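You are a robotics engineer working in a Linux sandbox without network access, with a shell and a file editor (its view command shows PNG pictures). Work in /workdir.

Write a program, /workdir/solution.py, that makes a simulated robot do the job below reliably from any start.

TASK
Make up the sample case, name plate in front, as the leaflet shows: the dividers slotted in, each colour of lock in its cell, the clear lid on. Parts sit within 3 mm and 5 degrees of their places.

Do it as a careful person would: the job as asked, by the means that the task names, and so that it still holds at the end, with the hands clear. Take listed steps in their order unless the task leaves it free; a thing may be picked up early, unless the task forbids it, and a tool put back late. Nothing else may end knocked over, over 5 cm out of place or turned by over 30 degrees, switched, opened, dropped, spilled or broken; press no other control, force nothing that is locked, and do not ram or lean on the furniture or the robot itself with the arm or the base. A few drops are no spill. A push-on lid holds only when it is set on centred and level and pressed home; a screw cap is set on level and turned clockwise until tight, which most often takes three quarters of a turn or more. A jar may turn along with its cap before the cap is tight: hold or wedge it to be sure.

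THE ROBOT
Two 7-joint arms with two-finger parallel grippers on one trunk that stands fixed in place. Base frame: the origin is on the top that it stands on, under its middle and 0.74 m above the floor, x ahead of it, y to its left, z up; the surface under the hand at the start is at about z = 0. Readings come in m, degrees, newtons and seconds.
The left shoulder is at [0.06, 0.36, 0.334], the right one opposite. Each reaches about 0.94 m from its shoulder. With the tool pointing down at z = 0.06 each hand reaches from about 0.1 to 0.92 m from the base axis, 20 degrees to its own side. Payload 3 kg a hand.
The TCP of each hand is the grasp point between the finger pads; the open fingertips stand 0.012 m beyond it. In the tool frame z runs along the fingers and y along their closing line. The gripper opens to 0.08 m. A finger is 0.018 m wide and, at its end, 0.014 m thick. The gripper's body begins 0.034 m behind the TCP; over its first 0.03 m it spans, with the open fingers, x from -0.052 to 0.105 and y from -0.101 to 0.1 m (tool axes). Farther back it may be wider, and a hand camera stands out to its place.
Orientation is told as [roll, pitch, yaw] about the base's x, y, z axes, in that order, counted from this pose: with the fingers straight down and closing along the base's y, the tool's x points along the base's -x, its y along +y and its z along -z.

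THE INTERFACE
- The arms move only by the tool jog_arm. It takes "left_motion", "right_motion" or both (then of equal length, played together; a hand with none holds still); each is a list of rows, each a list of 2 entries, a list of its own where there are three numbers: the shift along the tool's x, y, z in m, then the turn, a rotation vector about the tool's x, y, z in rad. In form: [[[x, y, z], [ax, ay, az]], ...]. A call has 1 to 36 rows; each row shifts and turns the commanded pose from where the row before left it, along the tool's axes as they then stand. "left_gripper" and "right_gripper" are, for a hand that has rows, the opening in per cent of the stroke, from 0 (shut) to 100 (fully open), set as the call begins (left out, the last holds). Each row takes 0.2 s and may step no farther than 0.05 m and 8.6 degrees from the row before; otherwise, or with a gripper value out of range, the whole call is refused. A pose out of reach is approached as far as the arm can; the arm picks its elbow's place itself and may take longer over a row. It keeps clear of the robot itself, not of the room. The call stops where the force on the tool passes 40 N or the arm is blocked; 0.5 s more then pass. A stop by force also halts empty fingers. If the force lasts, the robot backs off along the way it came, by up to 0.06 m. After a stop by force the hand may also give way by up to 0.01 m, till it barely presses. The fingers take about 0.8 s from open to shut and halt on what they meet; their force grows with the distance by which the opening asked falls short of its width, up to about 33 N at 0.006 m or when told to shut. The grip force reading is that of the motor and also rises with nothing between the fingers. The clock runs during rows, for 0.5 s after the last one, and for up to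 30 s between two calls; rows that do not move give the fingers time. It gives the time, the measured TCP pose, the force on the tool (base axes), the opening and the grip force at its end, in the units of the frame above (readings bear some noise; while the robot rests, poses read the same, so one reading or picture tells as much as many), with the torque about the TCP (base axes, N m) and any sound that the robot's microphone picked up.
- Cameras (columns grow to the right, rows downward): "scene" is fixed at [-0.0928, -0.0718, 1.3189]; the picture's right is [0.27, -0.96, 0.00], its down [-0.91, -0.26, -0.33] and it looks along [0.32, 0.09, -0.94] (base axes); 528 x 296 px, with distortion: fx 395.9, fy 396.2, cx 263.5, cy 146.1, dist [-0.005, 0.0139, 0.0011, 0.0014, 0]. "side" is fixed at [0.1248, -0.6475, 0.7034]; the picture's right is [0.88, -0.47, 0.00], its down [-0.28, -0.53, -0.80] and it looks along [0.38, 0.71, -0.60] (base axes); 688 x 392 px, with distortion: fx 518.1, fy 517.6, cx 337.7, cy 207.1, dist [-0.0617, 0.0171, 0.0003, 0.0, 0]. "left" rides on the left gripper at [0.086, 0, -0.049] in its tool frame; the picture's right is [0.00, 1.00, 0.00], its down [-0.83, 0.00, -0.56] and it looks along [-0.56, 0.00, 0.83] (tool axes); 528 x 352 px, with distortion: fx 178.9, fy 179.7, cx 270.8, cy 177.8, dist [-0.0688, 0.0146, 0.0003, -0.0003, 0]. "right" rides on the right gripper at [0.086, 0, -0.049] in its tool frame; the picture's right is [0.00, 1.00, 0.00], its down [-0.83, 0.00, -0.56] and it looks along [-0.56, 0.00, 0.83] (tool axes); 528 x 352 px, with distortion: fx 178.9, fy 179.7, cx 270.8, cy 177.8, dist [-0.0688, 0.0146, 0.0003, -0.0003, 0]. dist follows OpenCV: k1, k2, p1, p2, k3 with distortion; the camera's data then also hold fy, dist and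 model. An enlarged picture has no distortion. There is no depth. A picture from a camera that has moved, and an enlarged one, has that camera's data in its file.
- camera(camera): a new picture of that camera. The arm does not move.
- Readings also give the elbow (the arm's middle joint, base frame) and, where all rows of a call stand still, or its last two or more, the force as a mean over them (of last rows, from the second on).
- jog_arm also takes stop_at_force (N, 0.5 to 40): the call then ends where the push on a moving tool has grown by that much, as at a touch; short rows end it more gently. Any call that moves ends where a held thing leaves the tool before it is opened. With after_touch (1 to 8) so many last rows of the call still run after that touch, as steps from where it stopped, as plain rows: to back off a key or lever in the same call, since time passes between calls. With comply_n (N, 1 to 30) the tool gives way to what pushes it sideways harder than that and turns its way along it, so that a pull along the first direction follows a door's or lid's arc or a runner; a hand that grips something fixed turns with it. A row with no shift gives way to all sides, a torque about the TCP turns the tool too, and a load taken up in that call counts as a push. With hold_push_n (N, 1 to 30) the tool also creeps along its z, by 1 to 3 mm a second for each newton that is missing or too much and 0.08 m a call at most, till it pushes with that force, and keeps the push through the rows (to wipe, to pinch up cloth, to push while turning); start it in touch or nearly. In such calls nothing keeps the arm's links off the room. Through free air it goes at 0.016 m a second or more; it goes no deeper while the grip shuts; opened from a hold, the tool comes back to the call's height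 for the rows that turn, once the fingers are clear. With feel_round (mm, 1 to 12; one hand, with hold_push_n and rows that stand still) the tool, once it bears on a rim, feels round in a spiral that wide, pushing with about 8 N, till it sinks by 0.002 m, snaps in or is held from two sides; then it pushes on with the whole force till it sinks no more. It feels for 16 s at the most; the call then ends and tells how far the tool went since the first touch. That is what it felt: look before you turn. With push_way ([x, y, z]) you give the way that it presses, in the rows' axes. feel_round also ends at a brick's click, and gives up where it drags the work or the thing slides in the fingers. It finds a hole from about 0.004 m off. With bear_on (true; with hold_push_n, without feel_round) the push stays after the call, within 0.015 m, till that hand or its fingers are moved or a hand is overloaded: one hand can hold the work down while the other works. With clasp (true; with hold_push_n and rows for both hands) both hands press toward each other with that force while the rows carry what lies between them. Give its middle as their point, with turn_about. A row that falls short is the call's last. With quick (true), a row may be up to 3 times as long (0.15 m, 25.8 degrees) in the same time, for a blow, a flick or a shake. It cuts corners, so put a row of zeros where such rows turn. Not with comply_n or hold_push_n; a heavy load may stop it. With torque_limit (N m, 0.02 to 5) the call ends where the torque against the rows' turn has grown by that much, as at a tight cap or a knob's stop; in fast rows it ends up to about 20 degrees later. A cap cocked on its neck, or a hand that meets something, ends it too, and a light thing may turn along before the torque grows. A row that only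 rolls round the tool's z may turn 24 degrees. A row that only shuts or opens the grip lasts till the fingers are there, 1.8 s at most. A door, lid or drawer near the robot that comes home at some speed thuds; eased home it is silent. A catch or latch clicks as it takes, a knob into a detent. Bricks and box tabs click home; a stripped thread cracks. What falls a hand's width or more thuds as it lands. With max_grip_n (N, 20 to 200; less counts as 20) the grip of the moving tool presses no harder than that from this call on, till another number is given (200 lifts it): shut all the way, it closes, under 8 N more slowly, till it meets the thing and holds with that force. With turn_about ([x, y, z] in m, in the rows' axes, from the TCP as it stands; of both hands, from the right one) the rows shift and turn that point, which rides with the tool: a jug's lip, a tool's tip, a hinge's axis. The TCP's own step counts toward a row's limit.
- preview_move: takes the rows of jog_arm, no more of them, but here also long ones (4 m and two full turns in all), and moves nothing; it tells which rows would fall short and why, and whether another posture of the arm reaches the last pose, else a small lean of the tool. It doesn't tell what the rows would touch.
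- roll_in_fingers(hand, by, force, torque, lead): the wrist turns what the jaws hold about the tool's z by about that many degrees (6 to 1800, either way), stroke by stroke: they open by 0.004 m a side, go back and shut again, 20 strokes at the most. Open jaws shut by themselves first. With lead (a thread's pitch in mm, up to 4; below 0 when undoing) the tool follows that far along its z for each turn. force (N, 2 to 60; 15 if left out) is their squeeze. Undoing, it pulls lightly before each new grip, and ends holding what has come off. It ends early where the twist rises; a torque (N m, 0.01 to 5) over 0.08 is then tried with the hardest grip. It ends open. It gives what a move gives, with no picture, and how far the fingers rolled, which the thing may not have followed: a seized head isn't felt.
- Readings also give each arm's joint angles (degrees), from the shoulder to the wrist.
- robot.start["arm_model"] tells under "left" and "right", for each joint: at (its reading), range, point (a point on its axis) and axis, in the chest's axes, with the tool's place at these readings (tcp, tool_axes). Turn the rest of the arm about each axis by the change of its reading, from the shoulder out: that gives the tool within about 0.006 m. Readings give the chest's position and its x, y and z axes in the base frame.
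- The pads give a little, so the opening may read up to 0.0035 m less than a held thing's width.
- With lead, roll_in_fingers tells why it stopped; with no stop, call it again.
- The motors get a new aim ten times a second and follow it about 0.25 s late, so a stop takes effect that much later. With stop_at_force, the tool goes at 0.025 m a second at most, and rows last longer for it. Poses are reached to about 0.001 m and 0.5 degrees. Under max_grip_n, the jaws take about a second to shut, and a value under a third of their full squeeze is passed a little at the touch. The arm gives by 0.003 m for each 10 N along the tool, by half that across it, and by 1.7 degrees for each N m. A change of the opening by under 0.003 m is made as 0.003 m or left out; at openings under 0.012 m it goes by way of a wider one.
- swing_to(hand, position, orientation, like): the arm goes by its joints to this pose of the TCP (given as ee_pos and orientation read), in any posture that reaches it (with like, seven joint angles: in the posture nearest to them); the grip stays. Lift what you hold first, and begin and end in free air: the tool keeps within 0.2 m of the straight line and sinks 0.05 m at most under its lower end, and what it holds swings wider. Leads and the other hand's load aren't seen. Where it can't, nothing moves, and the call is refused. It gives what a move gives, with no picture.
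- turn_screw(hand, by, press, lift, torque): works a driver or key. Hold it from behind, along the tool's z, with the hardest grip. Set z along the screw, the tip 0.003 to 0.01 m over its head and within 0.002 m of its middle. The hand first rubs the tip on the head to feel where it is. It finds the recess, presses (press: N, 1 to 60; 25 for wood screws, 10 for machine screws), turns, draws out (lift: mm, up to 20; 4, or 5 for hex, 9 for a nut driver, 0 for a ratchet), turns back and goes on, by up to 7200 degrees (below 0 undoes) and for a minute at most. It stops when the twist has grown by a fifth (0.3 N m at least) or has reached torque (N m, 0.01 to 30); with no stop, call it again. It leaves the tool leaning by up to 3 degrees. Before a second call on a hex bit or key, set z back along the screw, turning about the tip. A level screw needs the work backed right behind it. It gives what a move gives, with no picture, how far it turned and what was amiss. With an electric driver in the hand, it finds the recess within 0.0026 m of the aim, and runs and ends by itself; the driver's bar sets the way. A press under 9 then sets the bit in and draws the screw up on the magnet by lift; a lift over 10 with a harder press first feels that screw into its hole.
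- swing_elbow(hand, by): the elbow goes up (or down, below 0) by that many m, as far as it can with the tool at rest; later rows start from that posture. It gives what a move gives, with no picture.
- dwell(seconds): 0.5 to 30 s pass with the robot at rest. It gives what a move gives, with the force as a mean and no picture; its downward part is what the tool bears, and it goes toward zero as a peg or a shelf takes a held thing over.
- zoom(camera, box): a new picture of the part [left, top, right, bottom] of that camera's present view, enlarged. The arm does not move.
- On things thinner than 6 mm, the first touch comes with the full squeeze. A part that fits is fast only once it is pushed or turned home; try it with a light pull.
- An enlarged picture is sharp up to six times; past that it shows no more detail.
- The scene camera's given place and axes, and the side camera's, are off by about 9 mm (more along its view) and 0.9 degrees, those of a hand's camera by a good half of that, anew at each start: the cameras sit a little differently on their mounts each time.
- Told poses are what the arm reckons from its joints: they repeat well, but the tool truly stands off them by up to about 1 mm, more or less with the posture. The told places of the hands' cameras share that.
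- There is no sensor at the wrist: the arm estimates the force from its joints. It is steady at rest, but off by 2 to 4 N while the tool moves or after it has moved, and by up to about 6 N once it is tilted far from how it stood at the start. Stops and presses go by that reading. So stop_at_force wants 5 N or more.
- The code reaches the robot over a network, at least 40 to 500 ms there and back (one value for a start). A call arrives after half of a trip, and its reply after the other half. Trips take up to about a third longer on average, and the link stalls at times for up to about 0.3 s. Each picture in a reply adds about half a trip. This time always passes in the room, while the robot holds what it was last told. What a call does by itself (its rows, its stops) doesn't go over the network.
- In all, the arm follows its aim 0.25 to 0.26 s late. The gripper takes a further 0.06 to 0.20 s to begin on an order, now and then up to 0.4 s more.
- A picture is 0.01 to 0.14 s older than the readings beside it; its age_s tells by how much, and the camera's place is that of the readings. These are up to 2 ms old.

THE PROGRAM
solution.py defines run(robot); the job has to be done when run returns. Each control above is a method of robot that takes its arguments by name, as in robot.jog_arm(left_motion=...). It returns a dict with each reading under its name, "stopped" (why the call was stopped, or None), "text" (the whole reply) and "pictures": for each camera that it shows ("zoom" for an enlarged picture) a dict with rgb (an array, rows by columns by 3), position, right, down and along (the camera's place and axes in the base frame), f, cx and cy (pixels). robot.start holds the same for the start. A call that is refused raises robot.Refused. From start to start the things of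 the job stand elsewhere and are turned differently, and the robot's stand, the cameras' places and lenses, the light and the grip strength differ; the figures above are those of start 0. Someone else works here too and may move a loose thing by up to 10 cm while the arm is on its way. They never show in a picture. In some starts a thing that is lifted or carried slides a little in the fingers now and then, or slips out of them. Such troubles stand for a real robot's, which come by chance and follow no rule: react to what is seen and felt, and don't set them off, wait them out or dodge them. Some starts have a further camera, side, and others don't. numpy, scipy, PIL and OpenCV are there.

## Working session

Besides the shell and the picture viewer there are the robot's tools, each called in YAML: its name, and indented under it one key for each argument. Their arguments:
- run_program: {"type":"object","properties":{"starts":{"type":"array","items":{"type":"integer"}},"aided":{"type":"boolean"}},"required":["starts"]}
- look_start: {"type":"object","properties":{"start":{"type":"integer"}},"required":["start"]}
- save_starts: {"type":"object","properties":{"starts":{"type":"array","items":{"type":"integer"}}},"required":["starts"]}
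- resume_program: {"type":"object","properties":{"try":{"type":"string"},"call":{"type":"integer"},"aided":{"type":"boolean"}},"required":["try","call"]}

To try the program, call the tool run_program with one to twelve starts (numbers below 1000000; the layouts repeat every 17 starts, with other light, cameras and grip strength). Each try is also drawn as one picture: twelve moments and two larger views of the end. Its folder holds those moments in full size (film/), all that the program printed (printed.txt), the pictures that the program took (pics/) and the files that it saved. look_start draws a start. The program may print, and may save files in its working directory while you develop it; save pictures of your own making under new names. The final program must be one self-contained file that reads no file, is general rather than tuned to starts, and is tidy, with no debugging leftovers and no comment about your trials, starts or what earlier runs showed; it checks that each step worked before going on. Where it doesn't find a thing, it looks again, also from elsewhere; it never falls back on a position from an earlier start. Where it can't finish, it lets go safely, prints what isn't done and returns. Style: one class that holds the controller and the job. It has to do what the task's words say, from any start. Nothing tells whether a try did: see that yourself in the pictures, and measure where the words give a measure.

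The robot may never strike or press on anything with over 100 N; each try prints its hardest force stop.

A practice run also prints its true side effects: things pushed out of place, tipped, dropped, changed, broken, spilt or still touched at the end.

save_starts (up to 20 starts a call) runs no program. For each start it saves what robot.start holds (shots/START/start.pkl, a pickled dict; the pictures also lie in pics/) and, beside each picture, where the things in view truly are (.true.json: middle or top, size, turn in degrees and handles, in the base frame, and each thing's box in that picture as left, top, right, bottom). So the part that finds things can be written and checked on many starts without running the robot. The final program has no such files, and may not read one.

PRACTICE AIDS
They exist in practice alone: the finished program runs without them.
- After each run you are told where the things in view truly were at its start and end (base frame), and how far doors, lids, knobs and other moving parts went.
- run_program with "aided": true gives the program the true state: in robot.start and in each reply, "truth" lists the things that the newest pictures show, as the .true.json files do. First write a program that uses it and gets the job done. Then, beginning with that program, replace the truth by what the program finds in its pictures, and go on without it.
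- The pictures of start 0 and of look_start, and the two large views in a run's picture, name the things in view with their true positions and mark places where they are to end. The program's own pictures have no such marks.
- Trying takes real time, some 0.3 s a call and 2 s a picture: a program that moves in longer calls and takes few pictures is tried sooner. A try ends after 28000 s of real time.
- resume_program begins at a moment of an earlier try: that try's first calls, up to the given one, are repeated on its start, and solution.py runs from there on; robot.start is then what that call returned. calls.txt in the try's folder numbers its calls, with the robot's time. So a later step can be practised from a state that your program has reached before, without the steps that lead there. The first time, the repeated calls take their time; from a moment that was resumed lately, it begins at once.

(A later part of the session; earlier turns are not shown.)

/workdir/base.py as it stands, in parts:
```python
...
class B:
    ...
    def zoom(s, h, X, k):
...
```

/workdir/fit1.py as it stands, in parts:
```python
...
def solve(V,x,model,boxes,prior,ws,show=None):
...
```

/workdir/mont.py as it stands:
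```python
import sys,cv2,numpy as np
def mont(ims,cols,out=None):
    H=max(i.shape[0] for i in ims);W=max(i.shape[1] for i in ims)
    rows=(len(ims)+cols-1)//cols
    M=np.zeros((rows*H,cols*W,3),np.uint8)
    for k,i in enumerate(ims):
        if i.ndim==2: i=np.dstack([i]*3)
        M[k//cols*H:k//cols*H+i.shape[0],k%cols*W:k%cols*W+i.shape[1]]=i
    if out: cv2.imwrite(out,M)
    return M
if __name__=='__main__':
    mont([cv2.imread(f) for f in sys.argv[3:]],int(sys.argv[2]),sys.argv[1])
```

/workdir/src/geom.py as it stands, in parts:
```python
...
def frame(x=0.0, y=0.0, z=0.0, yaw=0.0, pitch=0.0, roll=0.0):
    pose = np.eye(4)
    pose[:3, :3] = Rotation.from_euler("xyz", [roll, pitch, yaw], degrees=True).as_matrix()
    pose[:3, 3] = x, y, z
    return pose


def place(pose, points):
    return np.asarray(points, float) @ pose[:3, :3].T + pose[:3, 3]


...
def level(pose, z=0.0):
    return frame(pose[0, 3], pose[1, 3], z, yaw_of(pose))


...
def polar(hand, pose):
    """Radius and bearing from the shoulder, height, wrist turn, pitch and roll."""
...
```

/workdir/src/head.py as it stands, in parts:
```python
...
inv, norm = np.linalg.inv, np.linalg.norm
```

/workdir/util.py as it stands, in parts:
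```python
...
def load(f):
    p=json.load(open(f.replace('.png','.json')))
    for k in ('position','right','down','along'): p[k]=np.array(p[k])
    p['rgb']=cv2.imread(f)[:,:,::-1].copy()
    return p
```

View /workdir/v/a.png

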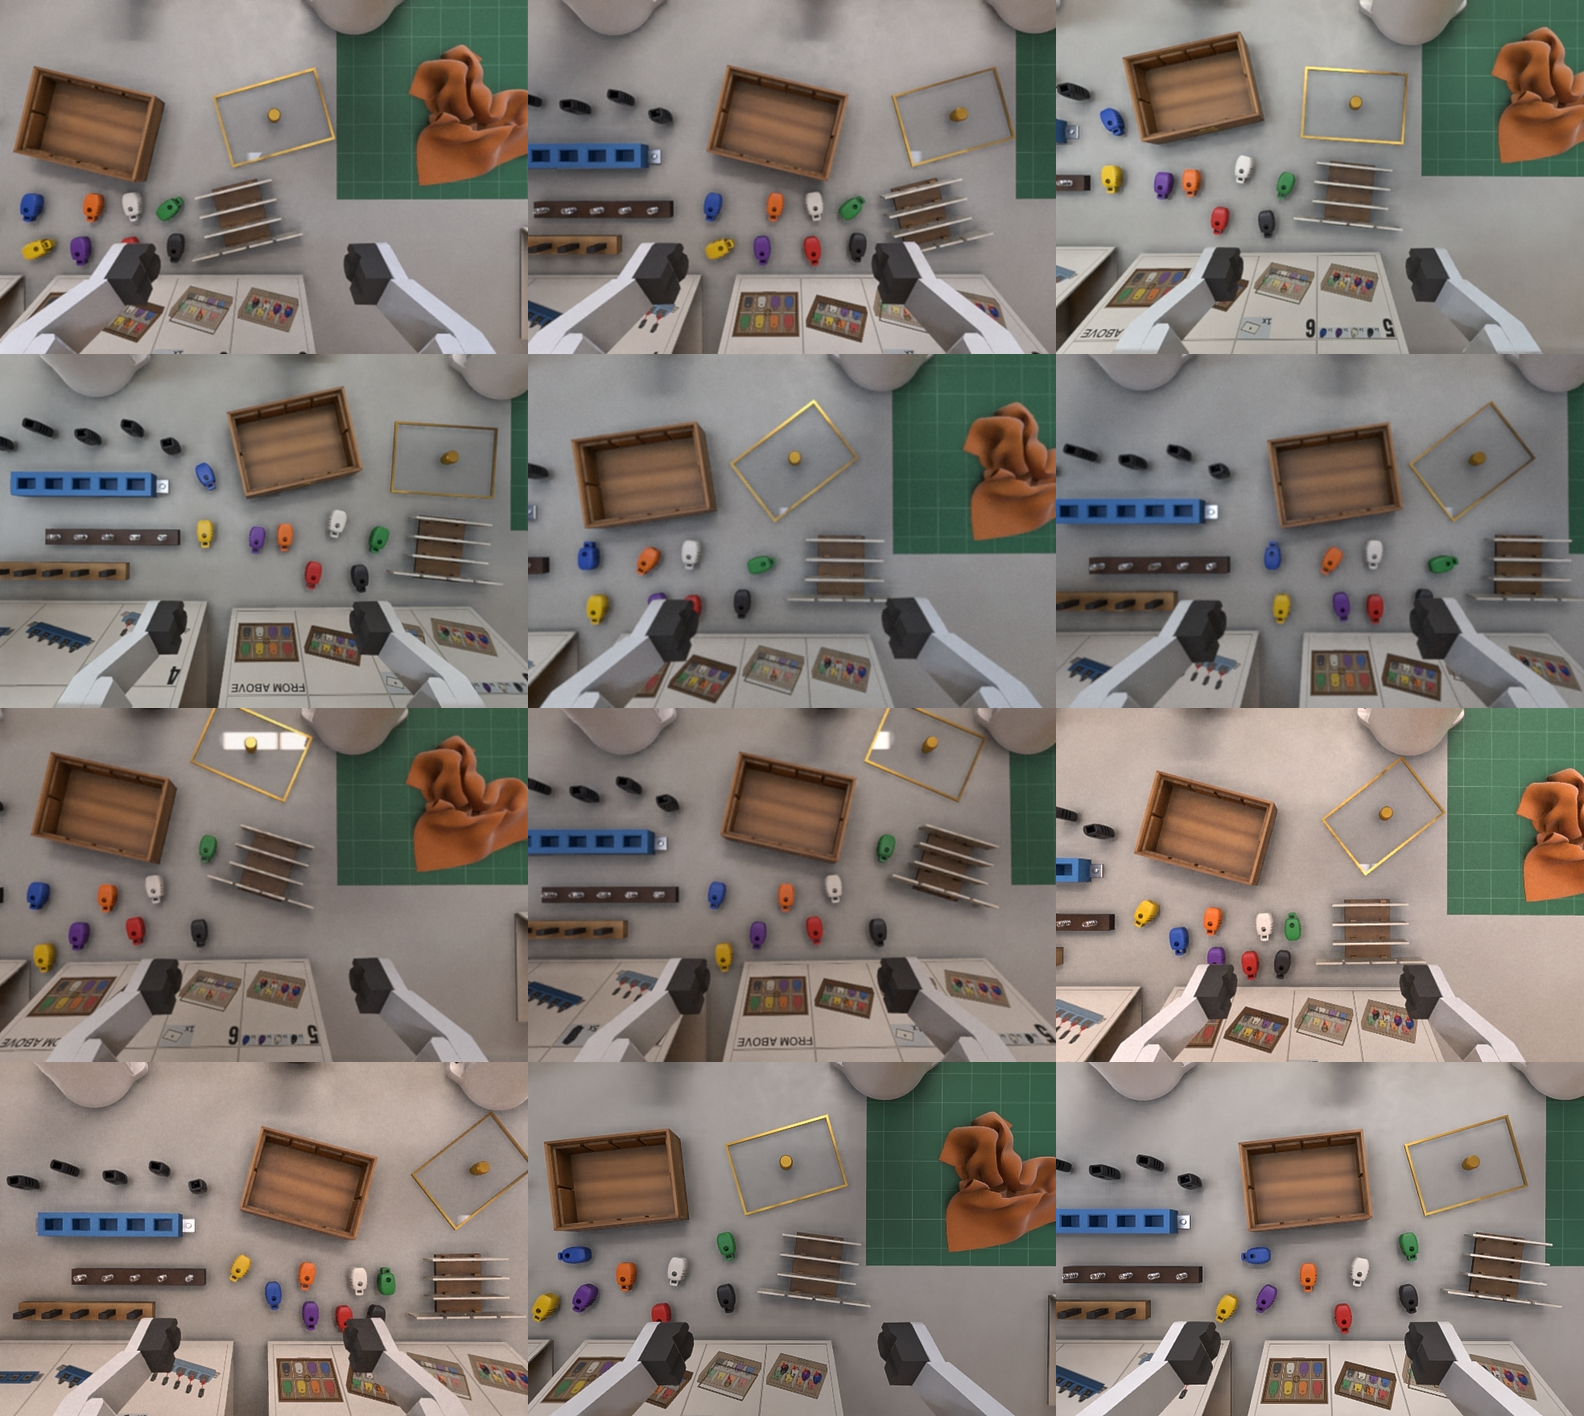

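```bash
cd /workdir && p(){ ls runs/011_start$1/pics/*zoom.png | sed -n "$2"; }; python3 mont.py v/a.png 3 $(p 21 '3p;5,8p') $(p 30 '7,8p;15,16p') $(p 24 '12p;15p') $(p 27 '20p')
```

```text
(no output)
```

View /workdir/v/a.png

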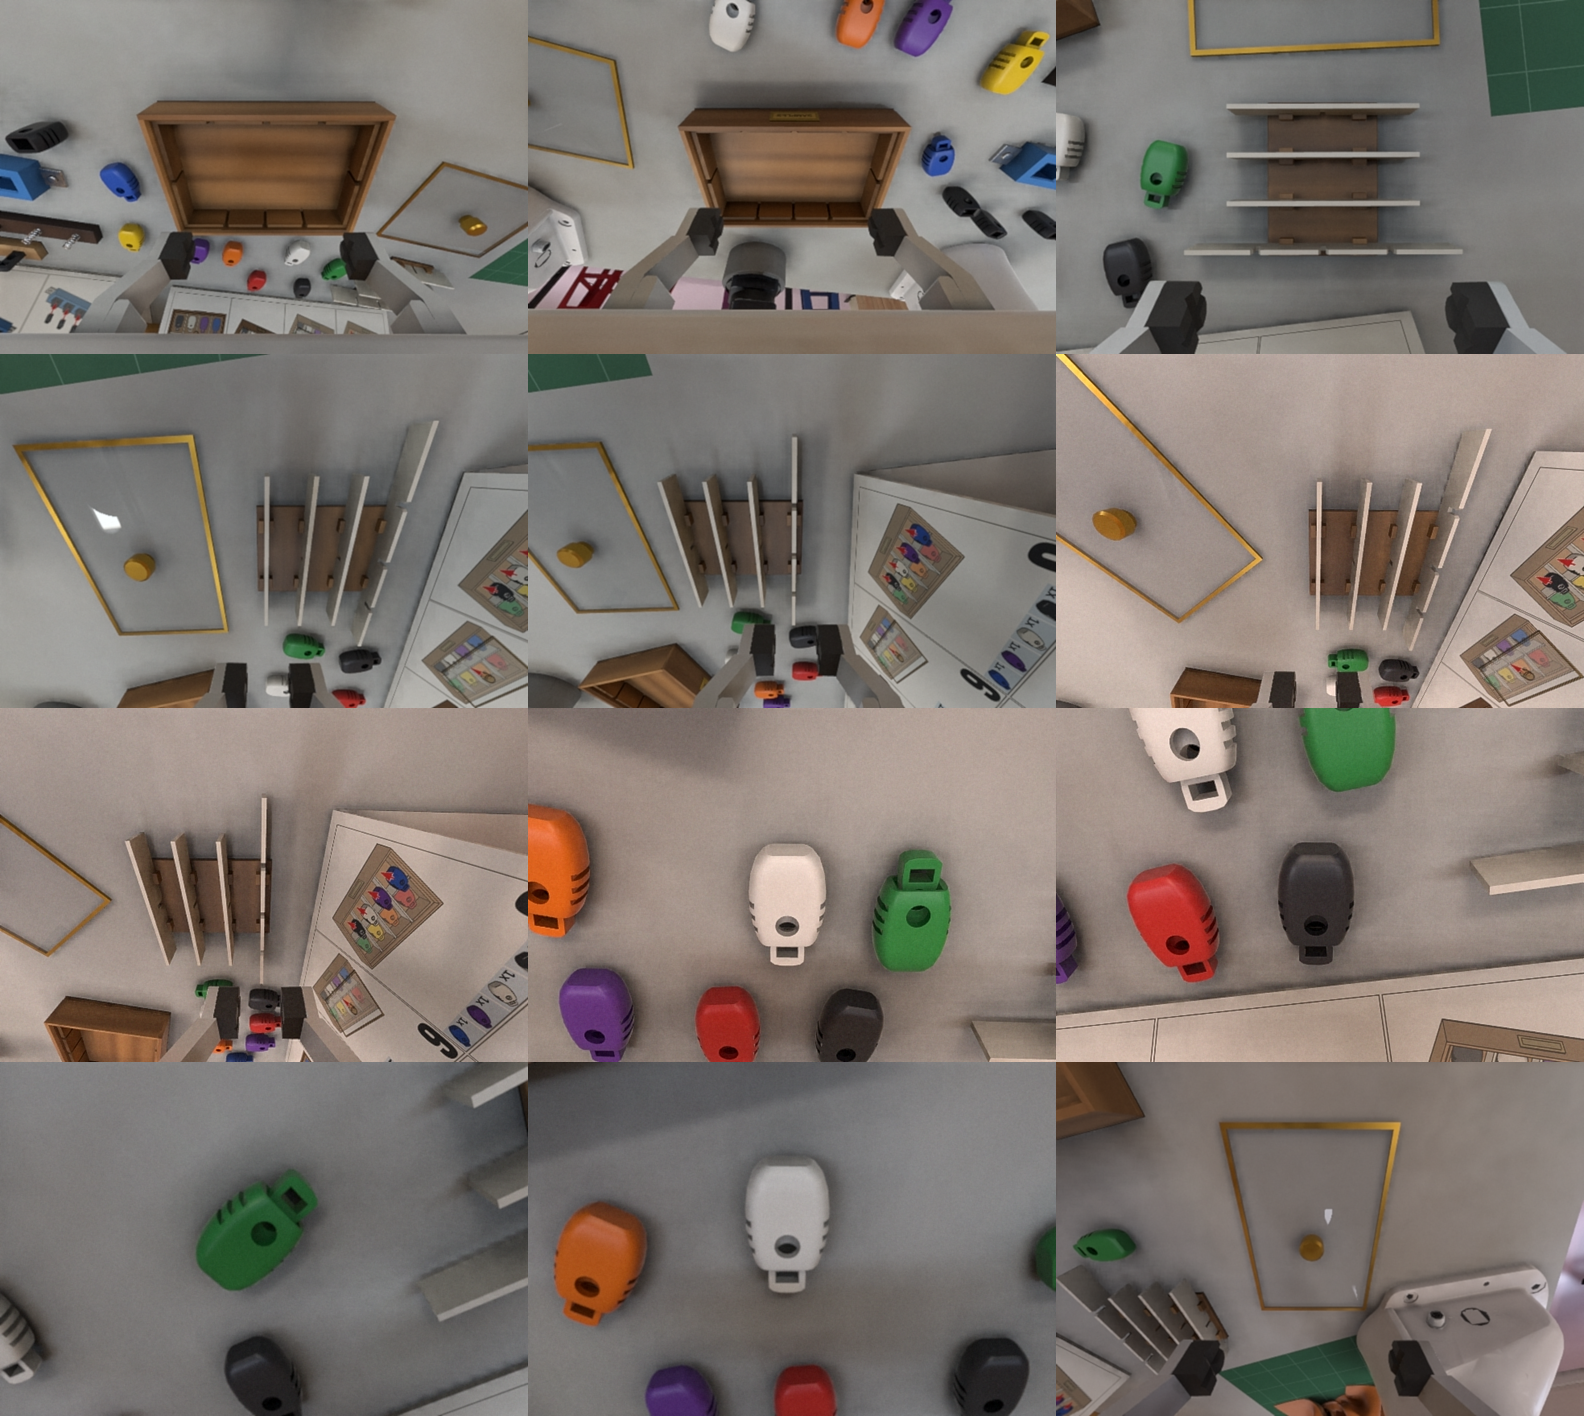

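```bash
cd /workdir && cat > src/const.py <<'E'
# The robot.
SIDE = {"left": 1, "right": -1}
SHOULDER = np.array([0.06, 0.36])
WRIST_MIDDLE = -45.0
TO_TOOL = np.array([-1.0, 1.0, -1.0])
CAMERA = np.array([[0, 0.82659, 0.5628, -0.086], [1, 0, 0, 0],
                   [0, 0.5628, -0.82659, 0.049], [0, 0, 0, 1]])
STROKE, FINGERTIP = 0.08, 0.012

# The parts, as half sizes and heights.
CASE, RIM, LINING = (0.070, 0.098), (0.066, 0.094), (0.060, 0.088)
CASE_TOP, LEDGE, FLOOR = 0.038, 0.031, 0.006
SLOT_PITCH, ROW_OFFSET = 0.04475, 0.03075
LONG, SHORT, STRIP, STRIP_TOP = 0.0915, 0.0635, 0.0015, 0.024
RACK, RACK_TOP = (0.056, 0.040), 0.005
LID, LID_FRAME, LID_TOP, KNOB_TOP = (0.063, 0.091), 0.004, 0.0032, 0.023
LOCK_TOP = 0.0184
LOCK_X = np.array([-23.6, -22.1, -20.1, -16.6, -11.6, -5.6, 0.4, 6.4, 12.4]) / 1000
LOCK_HALF_WIDTH = np.array([7.7, 9.8, 11.4, 12.8, 13.9, 14.4, 14.1, 13.0, 11.0]) / 1000
LOCK_HALF_HEIGHT = np.array([6.5, 8.0, 8.7, 9.1, 9.2, 9.2, 9.2, 9.0, 8.2]) / 1000

E
cat > src/vision.py <<'E'

# ---------------------------------------------------------------- pictures

def project(view, points):
    local = place(inv(view.eye), points)
    return local[..., :2] / np.maximum(local[..., 2:], 1e-3) * view.f + view.centre


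def sample(image, pixels, outside=None):
    border = cv2.BORDER_REPLICATE if outside is None else cv2.BORDER_CONSTANT
    return cv2.remap(image, pixels.astype(np.float32), None, cv2.INTER_LINEAR,
                     borderMode=border, borderValue=outside or 0)


def ramp(value, zero, one):
    return np.clip((value - zero) / (one - zero), 0, 1).astype(np.float32)


def table_colour(rgb):
    """The colour of the grey table, which fills much of a wide picture."""
    pixels = cv2.blur(rgb, (5, 5))[::3, ::3].reshape(-1, 3)
    colour = np.median(pixels, 0)
    for limit in (0.25, 0.12, 0.06):
        shade = pixels / colour
        tint = np.ptp(shade, axis=1) / (shade.max(1) + 1e-3) + (shade.max(1) < 0.5)
        colour = np.median(pixels[tint <= max(limit, np.quantile(tint, 0.1))], 0)
    return colour


def hsv(rgb):
    return cv2.split(cv2.cvtColor(cv2.GaussianBlur(rgb, (0, 0), 0.8), cv2.COLOR_RGB2HSV))


def hidden(points, eye, boxes):
    """Which points the boxes (lowest and highest corner) hide from the eye."""
    boxes = np.asarray(boxes, float)
    ray = (eye - points + 1e-12)[:, None]
    a = (boxes[:, 0] + 2e-4 - points[:, None]) / ray
    b = (boxes[:, 1] - 2e-4 - points[:, None]) / ray
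    enter, leave = np.minimum(a, b).max(2), np.maximum(a, b).min(2)
    return ((enter < leave) & (leave > 0) & (enter < 1)).any(1)


def hand_boxes(opening):
    """The fingertips, the fingers above them and the gripper's body."""
    boxes = [[(-0.026, -0.102, 0.036), (0.052, 0.102, 0.13)]]
    for x, inner, outer, low, high in ((0.0095, 0, 0.0147, -FINGERTIP, 0.007),
                                       (0.0105, 0.008, 0.022, 0.007, 0.016),
                                       (0.011, 0.012, 0.036, 0.016, 0.036)):
        for side in (1, -1):
            y = sorted(side * (opening / 2 + np.array([inner, outer])))
            boxes.append([(-x, y[0], low), (x, y[1], high)])
    return np.array(boxes)


def in_sight(view, points):
    """Which points lie in the picture and behind none of the view's screens."""
    pixels = project(view, points)
    seen = ((pixels > 3) & (pixels < np.array(view.rgb.shape[1::-1]) - 4)).all(1)
    for pose, boxes in view.screens:
        seen &= ~hidden(place(inv(pose), points), place(inv(pose), view.eye[:3, 3]), boxes)
    return seen


# ---------------------------------------------------------------- edge models
# A model gives, for an eye in the thing's frame, rows of a point and the edge's way there.

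def stroke(corners, gap=0.005, closed=False):
    corners = np.asarray(corners, float)
    ends = np.roll(corners, -1, 0)
    rows = []
    for a, b in zip(corners, ends if closed else ends[:-1]):
        count = max(1, round(norm(b - a) / gap))
        shares = (np.arange(count)[:, None] + 0.5) / count
        rows.append(np.c_[a + shares * (b - a), np.tile((b - a) / norm(b - a), (count, 1))])
    return np.vstack(rows)


def rectangle(half, z, gap=0.005):
    x, y = half
    return stroke([(x, -y, z), (x, y, z), (-x, y, z), (-x, -y, z)], gap, True)


def circle(x, radius, z, count):
    turn = np.linspace(0, 2 * np.pi, count, endpoint=False)
    cos, sin = np.cos(turn), np.sin(turn)
    return np.c_[x + radius * cos, radius * sin, 0 * turn + z, -sin, cos, 0 * turn]


def case_walls():
    (x, y), boxes = CASE, []
    for (a, b), top in ((RIM, CASE_TOP), (LINING, LEDGE)):
        boxes += [[(-x, -y, 0), (x, -b, top)], [(-x, b, 0), (x, y, top)],
                  [(-x, -y, 0), (-a, y, top)], [(a, -y, 0), (x, y, top)]]
    return boxes


def case_model(eye):
    rows = np.vstack([rectangle(CASE, CASE_TOP, 0.005), rectangle(RIM, CASE_TOP, 0.008),
                      rectangle(LINING, LEDGE, 0.008), rectangle(CASE, 0.0005, 0.008)])
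    return rows[~hidden(rows[:, :3], eye, case_walls())]


def lid_model(eye):
    return np.vstack([rectangle(LID, LID_TOP), rectangle(np.subtract(LID, LID_FRAME), LID_TOP),
                      circle(0, 0.009, KNOB_TOP, 16)])


def divider_model(half):
    """The bright upper edge of a divider; that of the long one has three notches."""
    cuts = [k * SLOT_PITCH + side for k in (-1, 0, 1) for side in (-0.0033, 0.0033)]
    ends = [-half] + (cuts if half == LONG else []) + [half]
    rows, z = [], STRIP_TOP
    for a, b in zip(ends[::2], ends[1::2]):
        rows += [stroke([(a, -STRIP, z), (b, -STRIP, z)], 0.003),
                 stroke([(b, STRIP, z), (a, STRIP, z)], 0.003),
                 stroke([(b, -0.0005, z), (b, 0.0005, z)], 0.0002 if b == half else 0.001),
                 stroke([(a, 0.0005, z), (a, -0.0005, z)], 0.0002 if a == -half else 0.001)]
    return lambda eye: np.vstack(rows)


def outline(corners, eye, gap):
    """The outline of a convex body."""
    ahead = (corners.mean(0) - eye) / norm(corners.mean(0) - eye)
    across = np.linalg.svd(ahead[None])[2][1:]
    flat = (corners - eye) @ across.T / ((corners - eye) @ ahead)[:, None]
    flat *= norm(corners.mean(0) - eye)
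    order = cv2.convexHull((flat * 1000).astype(np.float32), returnPoints=False)[:, 0]
    order = np.r_[order, order[0]]
    run = np.r_[0, np.cumsum(norm(np.diff(flat[order], axis=0), axis=1))]
    at = np.arange(gap / 2, run[-1], gap)
    ways = np.diff(corners[order], axis=0)[np.searchsorted(run, at) - 1]
    points = [np.interp(at, run, column) for column in corners[order].T]
    return np.c_[np.transpose(points), ways / norm(ways, axis=1)[:, None]]


def lock_body(points):
    """Below 1 for points inside the lock's rounded body."""
    x, y, z = np.moveaxis(points, -1, 0)
    width = np.interp(x, LOCK_X, LOCK_HALF_WIDTH, 1e-6, 1e-6)
    height = np.interp(x, LOCK_X, LOCK_HALF_HEIGHT, 1e-6, 1e-6)
    return abs(y / width) ** 3.5 + abs((z - 0.009) / height) ** 3.5


def lock_corners():
    """Corners of the lock's body and of its plunger."""
    turn = np.linspace(0, 2 * np.pi, 28, endpoint=False)[:, None]
    cos, sin = (np.sign(c) * abs(c) ** (2 / 3.5) for c in (np.cos(turn), np.sin(turn)))
    body = np.dstack([LOCK_X + 0 * turn, LOCK_HALF_WIDTH * cos, 0.009 + LOCK_HALF_HEIGHT * sin])
    plunger = [(x, side * y, z) for side in (1, -1) for z in (0.0038, 0.0142)
               for x, y in ((0.01, 0.0068), (0.021, 0.0068), (0.023, 0.0055), (0.0237, 0.001))]
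    return body.reshape(-1, 3), np.array(plunger)


def lock_model(eye):
    body, plunger = lock_corners()
    rim = outline(body, eye, 0.0012)
    rim = rim[~hidden(rim[:, :3] * 2 - eye, eye, [[plunger.min(0), plunger.max(0)]])]
    window = rectangle((0.0025, 0.0044), 0.0142, 0.002) + [0.0175, 0, 0, 0, 0, 0]
    nose = np.vstack([outline(plunger, eye, 0.0012), window])
    rays = (eye - nose[:, :3]) / norm(eye - nose[:, :3], axis=1)[:, None]
    passed = nose[:, None, :3] + rays[:, None] * np.linspace(-0.04, 0.04, 81)[:, None]
    return np.vstack([rim, nose[lock_body(passed).min(1) > 1], circle(0.0026, 0.0045, 0.018, 20)])


# ---------------------------------------------------------------- fitting models to pictures
# A change of pose is a shift along and a turn about the thing's own x, y and z.

def changed(pose, change):
    step = np.eye(4)
    step[:3, :3] = Rotation.from_rotvec(change[3:], degrees=True).as_matrix()
    step[:3, 3] = change[:3]
    return pose @ step


def drawn(view, model, pose):
    """The model's points in sight, their pixels, normals and motion per change of pose."""
    rows = model(place(inv(pose), view.eye[:3, 3]))
    rows = rows[in_sight(view, place(pose, rows[:, :3]))]
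    points = rows[:, :3]
    pixels = project(view, place(pose, points))
    ways = project(view, place(pose, points + 1e-4 * rows[:, 3:])) - pixels
    normals = np.c_[ways[:, 1], -ways[:, 0]] / (norm(ways, axis=1)[:, None] + 1e-12)
    motion = [(project(view, place(changed(pose, change), points)) - pixels) / change.sum()
              for change in np.diag([1e-5] * 3 + [1e-2] * 3)]
    return points, pixels, normals, np.stack(motion, -1)


def pixels_per_mm(view, pose):
    return view.f / max(place(inv(view.eye), pose[:3, 3])[2], 0.03) / 1000


def nearest_edges(view, pixels, normals, reach, shade=None):
    """How far along each normal the picture has an edge, and whether it has one.

    With a shade (a picture of one channel), only edges at which that rises count.
    """
    steps = np.arange(-reach - 3, reach + 3.01, 0.5)
    lines = pixels[:, None] + steps[:, None] * normals[:, None]
    along = normals[:, None, ::-1] * [1, -1]
    image = view.rgb if shade is None else shade
    profile = np.mean([sample(image, lines + k * along) for k in range(-2, 3)], 0)
    slope = 2 * gaussian_filter1d(profile, 1.6, axis=1, order=1)
    if shade is None:
        slope = np.sqrt((slope ** 2).mean(2)) / (profile.mean((1, 2))[:, None] + 0.15)
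    peak = (slope == maximum_filter1d(slope, 3, axis=1)) & (abs(steps) <= reach) & (slope > 0.012)
    merit = peak * np.minimum(slope, 0.15) * np.exp(-(steps / reach) ** 2)
    row, best = np.arange(len(pixels)), np.clip(merit.argmax(1), 1, len(steps) - 2)
    a, b, c = (slope[row, best + k] for k in (-1, 0, 1))
    between = np.clip(0.25 * (a - c) / (a - 2 * b + c - 1e-9), -0.5, 0.5)
    return steps[best] + between, merit.max(1) > 0


def sweep(view, model, pose, spread, shade=None):
    """The pose within the spread at which the model lies best on the picture's edges."""
    _, pixels, normals, motion = drawn(view, model, pose)
    if len(pixels) < 12:
        return pose
    blur = max(0.8, 0.45 * pixels_per_mm(view, pose))
    image = cv2.GaussianBlur(np.log(view.rgb + 0.15) if shade is None else shade, (0, 0), blur)
    gx, gy = (cv2.Sobel(image, -1, k, 1 - k, ksize=1) * blur for k in (1, 0))
    nx, ny = normals.T
    if shade is None:
        field = np.dstack([(gx * gx).mean(2), (gx * gy).mean(2), (gy * gy).mean(2)])
        weights = np.float32(np.c_[nx * nx, 2 * nx * ny, ny * ny])
    else:
        field, weights = np.dstack([gx, gy]), np.float32(normals)
    speeds = np.quantile(abs(np.einsum("ni,nik->nk", normals, motion)), 0.97, axis=0)
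    counts = np.asarray(spread) * speeds / (1.8 * blur)
    while np.prod(2 * np.round(counts) + 1) > 60000:
        counts *= 0.95
    axes = [np.linspace(-s, s, 2 * n + 1) if n else [0] for s, n in zip(spread, map(round, counts))]
    changes = np.array(list(itertools.product(*axes)), np.float32)
    scores = []
    for part in np.array_split(changes, len(changes) // 4000 + 1):
        moved = np.float32(pixels) + np.tensordot(part, np.float32(motion), (1, 2))
        slope = np.maximum(np.einsum("cni,ni->cn", sample(field, moved, 0), weights), 0)
        slope = np.sqrt(slope) if shade is None else slope
        scores.append((slope / (slope + 0.12)).mean(1))
    return changed(pose, changes[np.concatenate(scores).argmax()].astype(float))


def fit(view, model, pose, spread, shade=None, loose=0):
    """The model's pose in the picture, and the share of its edges found there.

    The pose is sought within the spread; loose adds freedom for the fine fit alone.
    """
    pose = sweep(view, model, pose, spread, shade)
    scale = pixels_per_mm(view, pose)
    stiffness = 1 / (np.add(spread, loose) + 1e-7) ** 2
    close, total, share = max(0.7, 0.35 * scale), np.zeros(6), 0.0
    for reach in (1.5, 1.5, 1.2, 1.0, 0.8, 0.8, 0.8):
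        _, pixels, normals, motion = drawn(view, model, pose)
        if len(pixels) < 12:
            return pose, 0.0
        offsets, found = nearest_edges(view, pixels, normals, max(2.0, reach * scale), shade)
        slopes = np.einsum("ni,nik->nk", normals, motion)
        change = np.zeros(6)
        for _ in range(4):
            weights = found / (close ** 2 / 2 + (offsets - slopes @ change) ** 2)
            change = np.linalg.solve(slopes.T * weights @ slopes + np.diag(stiffness),
                                     slopes.T * weights @ offsets - stiffness * total)
        pose, total = changed(pose, change), total + change
        share = np.mean(found & (abs(offsets - slopes @ change) < close))
    return pose, share


def on_table(shift, turn):
    """The spread of a thing that can only slide and turn."""
    return np.array([shift, shift, 0, 0, 0, turn])


def solve_mount(views, poses):
    """The camera's mount and the case's pose that explain all views, and the worst misfit."""
    marks = np.array([(x * CASE[0], y * CASE[1], CASE_TOP) for x in (1, -1) for y in (1, -1)])
    seen = [project(view, place(pose, marks)) for view, pose in zip(views, poses)]

    def unpack(values):
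        return (changed(CAMERA, values[:6] * ([0.001] * 3 + [1] * 3)),
                level(poses[0]) @ frame(*values[6:8] / 1000, yaw=values[8]))

    def misfit(values):
        mount, case = unpack(values)
        tried = [SimpleNamespace(eye=v.hand @ mount, f=v.f, centre=v.centre) for v in views]
        errors = [project(v, place(case, marks)) - pixels for v, pixels in zip(tried, seen)]
        return np.r_[np.ravel(errors), values[:6] * ([0.02] * 3 + [0.2] * 3)]

    result = least_squares(misfit, np.zeros(9))
    return *unpack(result.x), abs(result.fun[:-6]).max()

E
cat > off.py <<'E'
import pickle,glob,time,os
from mont import mont
for f in ('head','const','geom','vision','find'):
    if os.path.exists(f'src/{f}.py'): exec(compile(open(f'src/{f}.py').read(),f,'exec'))
np.set_printoptions(precision=2,suppress=True,linewidth=200)
def tpose(t,z=0):
    if 'divider' in t['name'] and 'holder' not in t['name']: return frame(*t['centre'][:2],t['centre'][2]-.012,t['yaw'])
    return frame(*t['centre'][:2],z,t['yaw']+90)
def load11(s):
    run=f'runs/011_start{s}';L=pickle.load(open(run+'/log.pkl','rb'));F=sorted(glob.glob(run+'/pics/*zoom.png'));V=[];T={};W={}
    for l,f in zip(L,F):
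        p=l['pic'];h=l['hand'];rgb=cv2.imread(f)[:,:,::-1].astype(np.float32)
        W.setdefault(h,table_colour(rgb))
        H=np.eye(4);H[:3,:3]=Rotation.from_matrix(np.array([p['right'],p['down'],p['along']]).T@CAMERA[:3,:3].T).as_matrix();H[:3,3]=l['state'][h+'_ee_pos']
        V.append(SimpleNamespace(rgb=rgb/W[h],raw=rgb,hand=H,eye=H@CAMERA,f=p['f'],centre=np.array([p['cx'],p['cy']]),screens=[(H,hand_boxes(l['state'][h+'_opening']))],tag=l['tag'],side=h))
        for t in l['truth']: T.setdefault(t['name'],t)
    if os.path.exists(run+'/mount.pkl'):
        M=pickle.load(open(run+'/mount.pkl','rb'))
        for v in V: v.eye=v.hand@M[v.side]
    return V,T
S11=(17,19,21,24,27,30,31,33)
def show(view,*mp):
    im=np.clip(view.rgb[:,:,::-1]*150,0,255).astype(np.uint8).copy()
    for m,p in mp:
        for q in drawn(view,m,p)[1]: cv2.circle(im,tuple(np.round(q).astype(int)),0,(0,255,0))
    return im
def dif(a,b):
    d=inv(a)@b; return np.r_[d[:3,3]*1000,Rotation.from_matrix(d[:3,:3]).as_rotvec(degrees=True)]
E
cat > t1.py <<'E'
from off import *
for s in S11:
    if os.path.exists(f'runs/011_start{s}/mount.pkl'): os.remove(f'runs/011_start{s}/mount.pkl')
    V,T=load11(s);C=tpose(T['sample case']);M={}
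    for h in SIDE:
        t=time.time();vs=[v for v in V if v.tag=='calib' and v.side==h]
        R=[fit(v,case_model,C@frame(.003,-.003,0,1),[.018,.018,.014,0,0,2],loose=[0,0,0,2,2,0]) for v in vs]
        M[h],c,e=solve_mount(vs,[r[0] for r in R])
        print(s,h,np.array([r[1] for r in R]),dif(CAMERA,M[h]),dif(C,c)[[0,1,5]],round(e,2),round(time.time()-t,1),[tuple(table_colour(v.raw).astype(int).tolist()) for v in vs][::2])
    pickle.dump(M,open(f'runs/011_start{s}/mount.pkl','wb'))
E
python3 t1.py
```

```text
17 left [0.88 0.83 0.78] [ 5.02  4.33  0.5  -0.53  0.07 -0.19] [ 1.03 -0.42  0.37] 0.34 1.7 [(159, 153, 150), (142, 134, 130)]
17 right [0.89 0.88 0.72] [ 2.62 -2.18  4.61 -1.17  1.51 -2.98] [ 1.04 -0.07  3.04] 1.9 1.6 [(161, 157, 155), (147, 142, 139)]
19 left [0.91 0.91 0.84] [-1.77 -2.86 -2.69  0.17  0.45 -0.2 ] [ 0.99 -0.98 -0.01] 0.38 1.6 [(138, 126, 120), (118, 107, 101)]
19 right [0.9  0.87 0.82] [ 1.52 -1.49 -0.93 -0.36 -0.42  0.3 ] [ 0.71 -0.14 -0.78] 0.21 1.5 [(130, 119, 112), (127, 115, 108)]
21 left [0.88 0.92 0.79] [ -4.51  -0.64 -12.44  -0.13   0.64  -0.95] [0.97 0.62 0.96] 0.24 1.5 [(141, 139, 135), (142, 140, 136)]
21 right [0.93 0.93 0.74] [ 1.77  0.01 -3.75 -0.32  1.04 -2.65] [ 1.41 -0.01  2.99] 2.28 1.6 [(141, 141, 134), (120, 118, 112)]
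24 left [0.86 0.85 0.74] [ 1.34  4.26 -0.45 -0.15  0.26  1.08] [ 0.22  0.68 -1.31] 0.28 1.6 [(125, 124, 124), (125, 123, 123)]
24 right [0.91 0.86 0.82] [ 1.28 -0.47  0.57 -0.64  0.14  0.85] [ 1.1   0.09 -0.97] 0.2 1.5 [(142, 138, 135), (129, 124, 120)]
27 left [0.86 0.87 0.74] [-0.58  0.1  -9.78  0.49  0.16  0.06] [ 1.   -0.5   0.45] 0.24 1.6 [(142, 130, 123), (128, 117, 111)]
27 right [0.88 0.88 0.72] [-0.79  0.3   4.39 -0.51  2.22 -2.98] [0.98 0.51 3.48] 1.68 1.4 [(123, 115, 112), (126, 117, 115)]
30 left [0.88 0.85 0.77] [  0.74  -4.63 -12.35   0.05   0.16   0.11] [ 1.03  0.13 -0.07] 0.22 1.6 [(181, 165, 156), (165, 149, 140)]
30 right [0.84 0.86 0.72] [-0.39 -2.22 -0.8  -0.14 -0.01  0.08] [ 0.67  0.76 -0.1 ] 0.29 1.5 [(149, 151, 149), (135, 135, 133)]
31 left [0.89 0.88 0.78] [ 0.45 -0.75 -4.36 -0.64  0.19 -0.2 ] [0.61 0.49 0.24] 0.17 1.5 [(130, 124, 117), (125, 119, 112)]
31 right [0.89 0.92 0.83] [ 7.13  5.86 10.62  0.3  -0.3   0.01] [ 0.91  0.41 -0.47] 0.16 1.4 [(131, 128, 126), (140, 136, 133)]
33 left [0.9  0.92 0.79] [ 1.73 -1.75  1.27 -0.5   0.25 -0.38] [-0.1  -0.04  0.76] 0.2 1.6 [(157, 149, 144), (144, 135, 130)]
33 right [0.86 0.85 0.66] [ 2.11  5.69  0.15 -0.63 -1.7   2.6 ] [-0.09 -0.02 -2.83] 2.44 1.5 [(147, 133, 128), (145, 130, 125)]
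```

```bash
cd /workdir && cat > t2.py <<'E'
from off import *
ims=[]
for s in (17,33):
    V,T=load11(s);C=tpose(T['sample case'])
    vs=[v for v in V if v.tag=='calib' and v.side=='right']
    for v in vs:
        v.eye=v.hand@CAMERA
        p,q=fit(v,case_model,C@frame(.003,-.003,0,1),[.018,.018,.014,0,0,2],loose=[0,0,0,2,2,0]);print(dif(C,p),q,polar('right',v.hand));ims.append(show(v,(case_model,p)))
    L=pickle.load(open(f'runs/011_start{s}/log.pkl','rb'))
    for l,v in zip(L,V):
        if v.tag in('calib','lid'): print(l['hand'],(l['pic']['position']-(v.hand@CAMERA)[:3,3])*1000,l['state'][l['hand']+'_joint angles'])
mont(ims,3,'v/a.png')
E
python3 t2.py
```

```text
[-3.66 -7.86  3.56  0.56  0.99 -0.25] 0.8859934853420195 [ 0.35 55.37  0.13 69.32  0.04  0.15]
[ 8.93 -4.95  3.34 -0.99  0.45 -0.31] 0.8823529411764706 [  0.34  48.77   0.13 -27.07  -0.18   0.18]
[ 4.7   9.54  0.19 -0.31 -1.09 -0.29] 0.7224080267558528 [   0.39   43.      0.13 -123.12   -0.21   -0.28]
left [ 0.62 -1.13 -0.05] [43.8, 9.3, 20.4, 142.5, -6.9, 29.2, 56.3]
left [ 0.35 -1.41 -0.15] [29.1, 9.7, 29.5, 142.9, -10.1, 29.0, -36.9]
left [ 0.24 -1.51  0.05] [18.5, 21.1, 38.0, 129.6, -22.6, 35.8, -120.6]
right [-1.44  1.1   0.04] [27.2, -8.9, 31.1, 164.6, 11.7, 23.3, 61.2]
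right [-1.77  0.97  0.37] [36.9, -10.4, 13.6, 167.4, 6.9, 22.7, -31.9]
right [-1.51  0.8   0.32] [40.2, -1.9, 2.9, 157.5, 1.0, 24.4, -124.0]
right [-1.7   0.87  0.27] [66.8, 27.7, 3.2, 111.9, -2.1, 40.4, -33.9]
[-7.13  3.9  -3.57 -0.12  0.68  0.27] 0.8621794871794872 [ 0.33 55.91  0.13 49.95  0.11  0.15]
[-3.45 -7.12 -3.64 -0.75 -0.17  0.26] 0.8464052287581699 [  0.33  48.61   0.13 -47.36   0.03  -0.04]
[ 5.28 -5.53 -6.36  0.44  0.11  0.02] 0.6578947368421053 [   0.4    45.97    0.13 -139.9    -0.19   -0.05]
left [ 1.32 -0.88  0.1 ] [43.1, 10.6, 23.1, 141.0, -8.2, 29.8, 79.0]
left [ 1.13 -1.29 -0.06] [28.0, 8.7, 33.0, 144.6, -9.8, 28.5, -14.5]
left [ 0.91 -1.23  0.16] [14.0, 19.1, 41.9, 133.7, -23.0, 34.2, -100.2]
right [-1.37 -0.25 -0.06] [28.4, -12.0, 31.9, 167.7, 16.5, 23.4, 38.6]
right [-1.51  0.21  0.15] [37.4, -10.9, 13.0, 168.2, 6.2, 22.5, -51.5]
right [-1.52 -0.16  0.18] [42.0, -1.1, 4.0, 156.5, 0.6, 24.7, -140.4]
right [-1.52 -0.21  0.39] [68.3, 22.7, 3.3, 120.4, -2.0, 36.8, -33.2]
```

View /workdir/v/a.png

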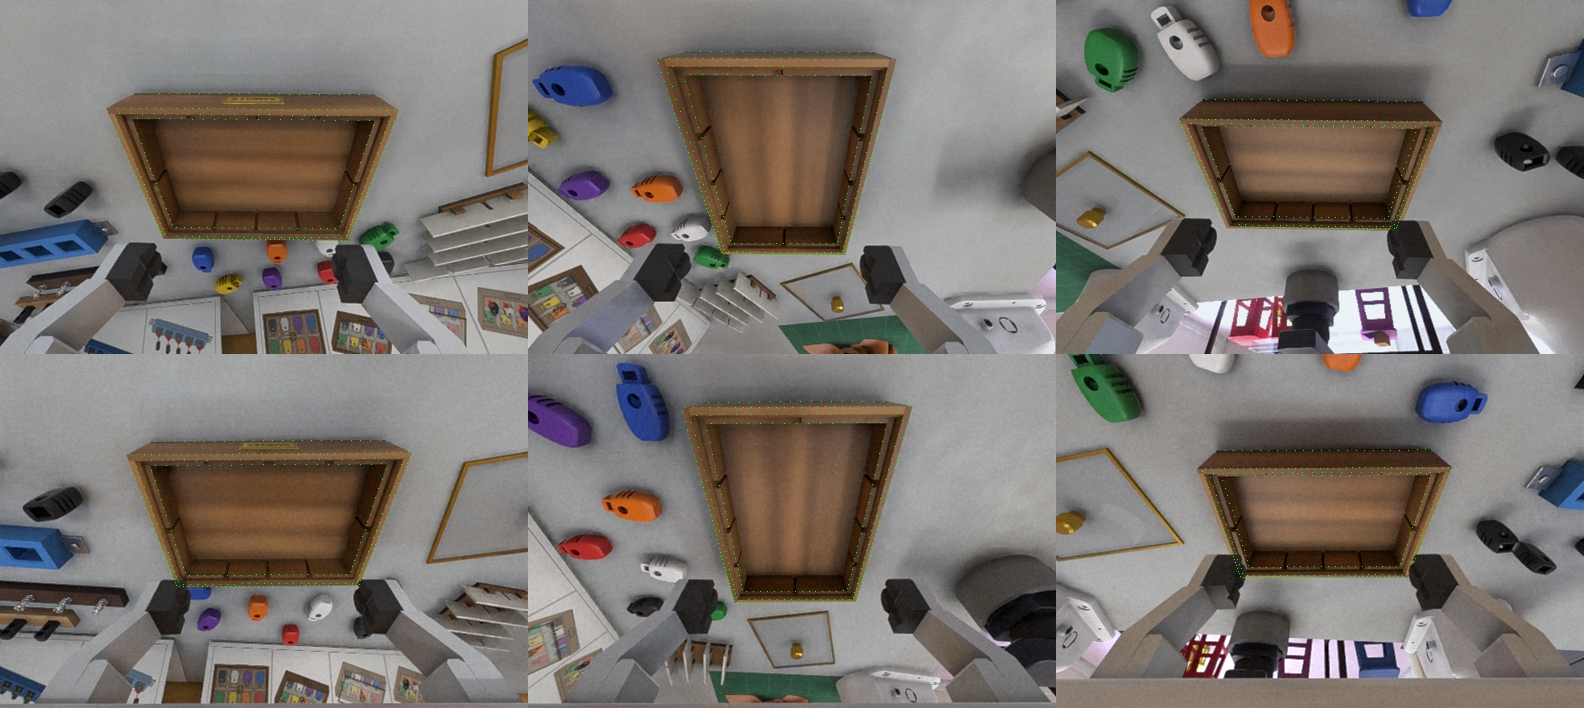

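```bash
cd /workdir && cat > t2.py <<'E'
from off import *
from collections import defaultdict
D=defaultdict(list);rng=np.random.default_rng(0)
def add(n,v,P):
    P=P[in_sight(v,P)]
    if len(P): D[n].append(np.c_[tuple(sample(c,np.round(project(v,P))[None])[0] for c in hsv(v.rgb))])
U=lambda lo,hi,n=200: rng.uniform(lo,hi,(n,3))
for s in S11:
    V,T=load11(s)
    for v in V:
        if v.side=='right': continue
        v.rgb=v.rgb/table_colour(v.rgb).mean()
        if v.tag=='calib' : add('floor',v,place(tpose(T['sample case']),U([-.06,-.09,.03],[.06,.09,.03])));add('rim',v,place(tpose(T['sample case']),rectangle((.068,.096),.038)[:,:3]))
        if v.tag=='survey':
            add('table',v,place(tpose(T['sample case']),U([-.11,-.09,0],[-.095,.09,0])))
            add('brass',v,place(tpose(T['clear case lid']),rectangle((.061,.089),.003)[:,:3]));add('knob',v,place(tpose(T['clear case lid']),U([-.005,-.005,.023],[.005,.005,.023])))
        if v.tag=='rack':
            K=tpose(T['long divider'])@frame(0,-.048,-.005,90);add('holder',v,place(K,U([-.008,-.035,.005],[.008,.035,.005])));add('strip',v,place(K,U([-.016,-.05,.029],[-.016,.05,.029])))
        for c in 'red orange yellow green blue purple white black'.split():
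            if v.tag in(c,'survey'): add(c,v,place(tpose(T[c+' sample lock']),U([-.02,-.011,.012],[-.006,.011,.012])))
for n,d in D.items():
    d=np.vstack(d);d[:,0]=(d[:,0]+40)%360-40;print(n,*[np.quantile(d[:,k],[.03,.25,.5,.75,.97]) for k in range(3)])
E
python3 t2.py
```

```text
table [ 23.05 172.73 197.47 215.68 260.51] [0.   0.01 0.01 0.02 0.03] [0.92 1.03 1.09 1.13 1.19]
brass [32.42 37.68 40.34 42.69 57.4 ] [0.08 0.3  0.37 0.42 0.48] [0.68 0.9  1.11 1.27 1.68]
knob [37.19 40.07 41.91 43.17 58.05] [0.38 0.65 0.67 0.68 0.71] [0.87 1.03 1.13 1.36 1.82]
orange [18.3  19.86 20.77 21.8  23.55] [0.54 0.68 0.72 0.77 0.85] [1.06 1.35 1.41 1.48 1.58]
yellow [45.51 46.62 47.28 47.84 48.48] [0.54 0.7  0.77 0.84 0.88] [1.04 1.3  1.37 1.43 1.53]
green [126.49 130.82 132.86 134.89 137.19] [0.39 0.48 0.53 0.57 0.6 ] [0.66 0.81 0.84 0.88 0.98]
blue [223.57 224.22 224.66 225.18 226.44] [0.38 0.62 0.66 0.7  0.73] [0.78 1.04 1.09 1.14 1.24]
purple [263.23 265.74 266.97 268.08 270.12] [0.34 0.5  0.54 0.58 0.61] [0.75 0.88 0.93 0.99 1.11]
white [-26.8   12.9   24.14  33.36 292.19] [0.   0.01 0.02 0.03 0.05] [1.1  1.35 1.42 1.48 1.62]
black [ -6.47 227.31 236.38 253.69 302.16] [0.03 0.06 0.08 0.1  0.13] [0.27 0.34 0.4  0.47 0.58]
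red [-1.66 -0.39  0.45  1.19  2.73] [0.52 0.63 0.69 0.74 0.78] [0.85 1.09 1.15 1.2  1.29]
floor [22.73 25.3  26.36 27.36 28.75] [0.37 0.45 0.52 0.64 0.86] [0.26 0.46 0.68 0.84 1.01]
rim [23.22 25.46 26.38 27.28 28.64] [0.25 0.4  0.46 0.49 0.54] [0.69 0.81 0.9  0.99 1.09]
holder [19.78 23.17 24.41 25.45 26.96] [0.25 0.29 0.31 0.34 0.37] [0.47 0.57 0.61 0.65 0.71]
strip [19.36 28.92 33.01 37.4  63.05] [0.01 0.03 0.04 0.05 0.08] [1.08 1.24 1.31 1.34 1.39]
```

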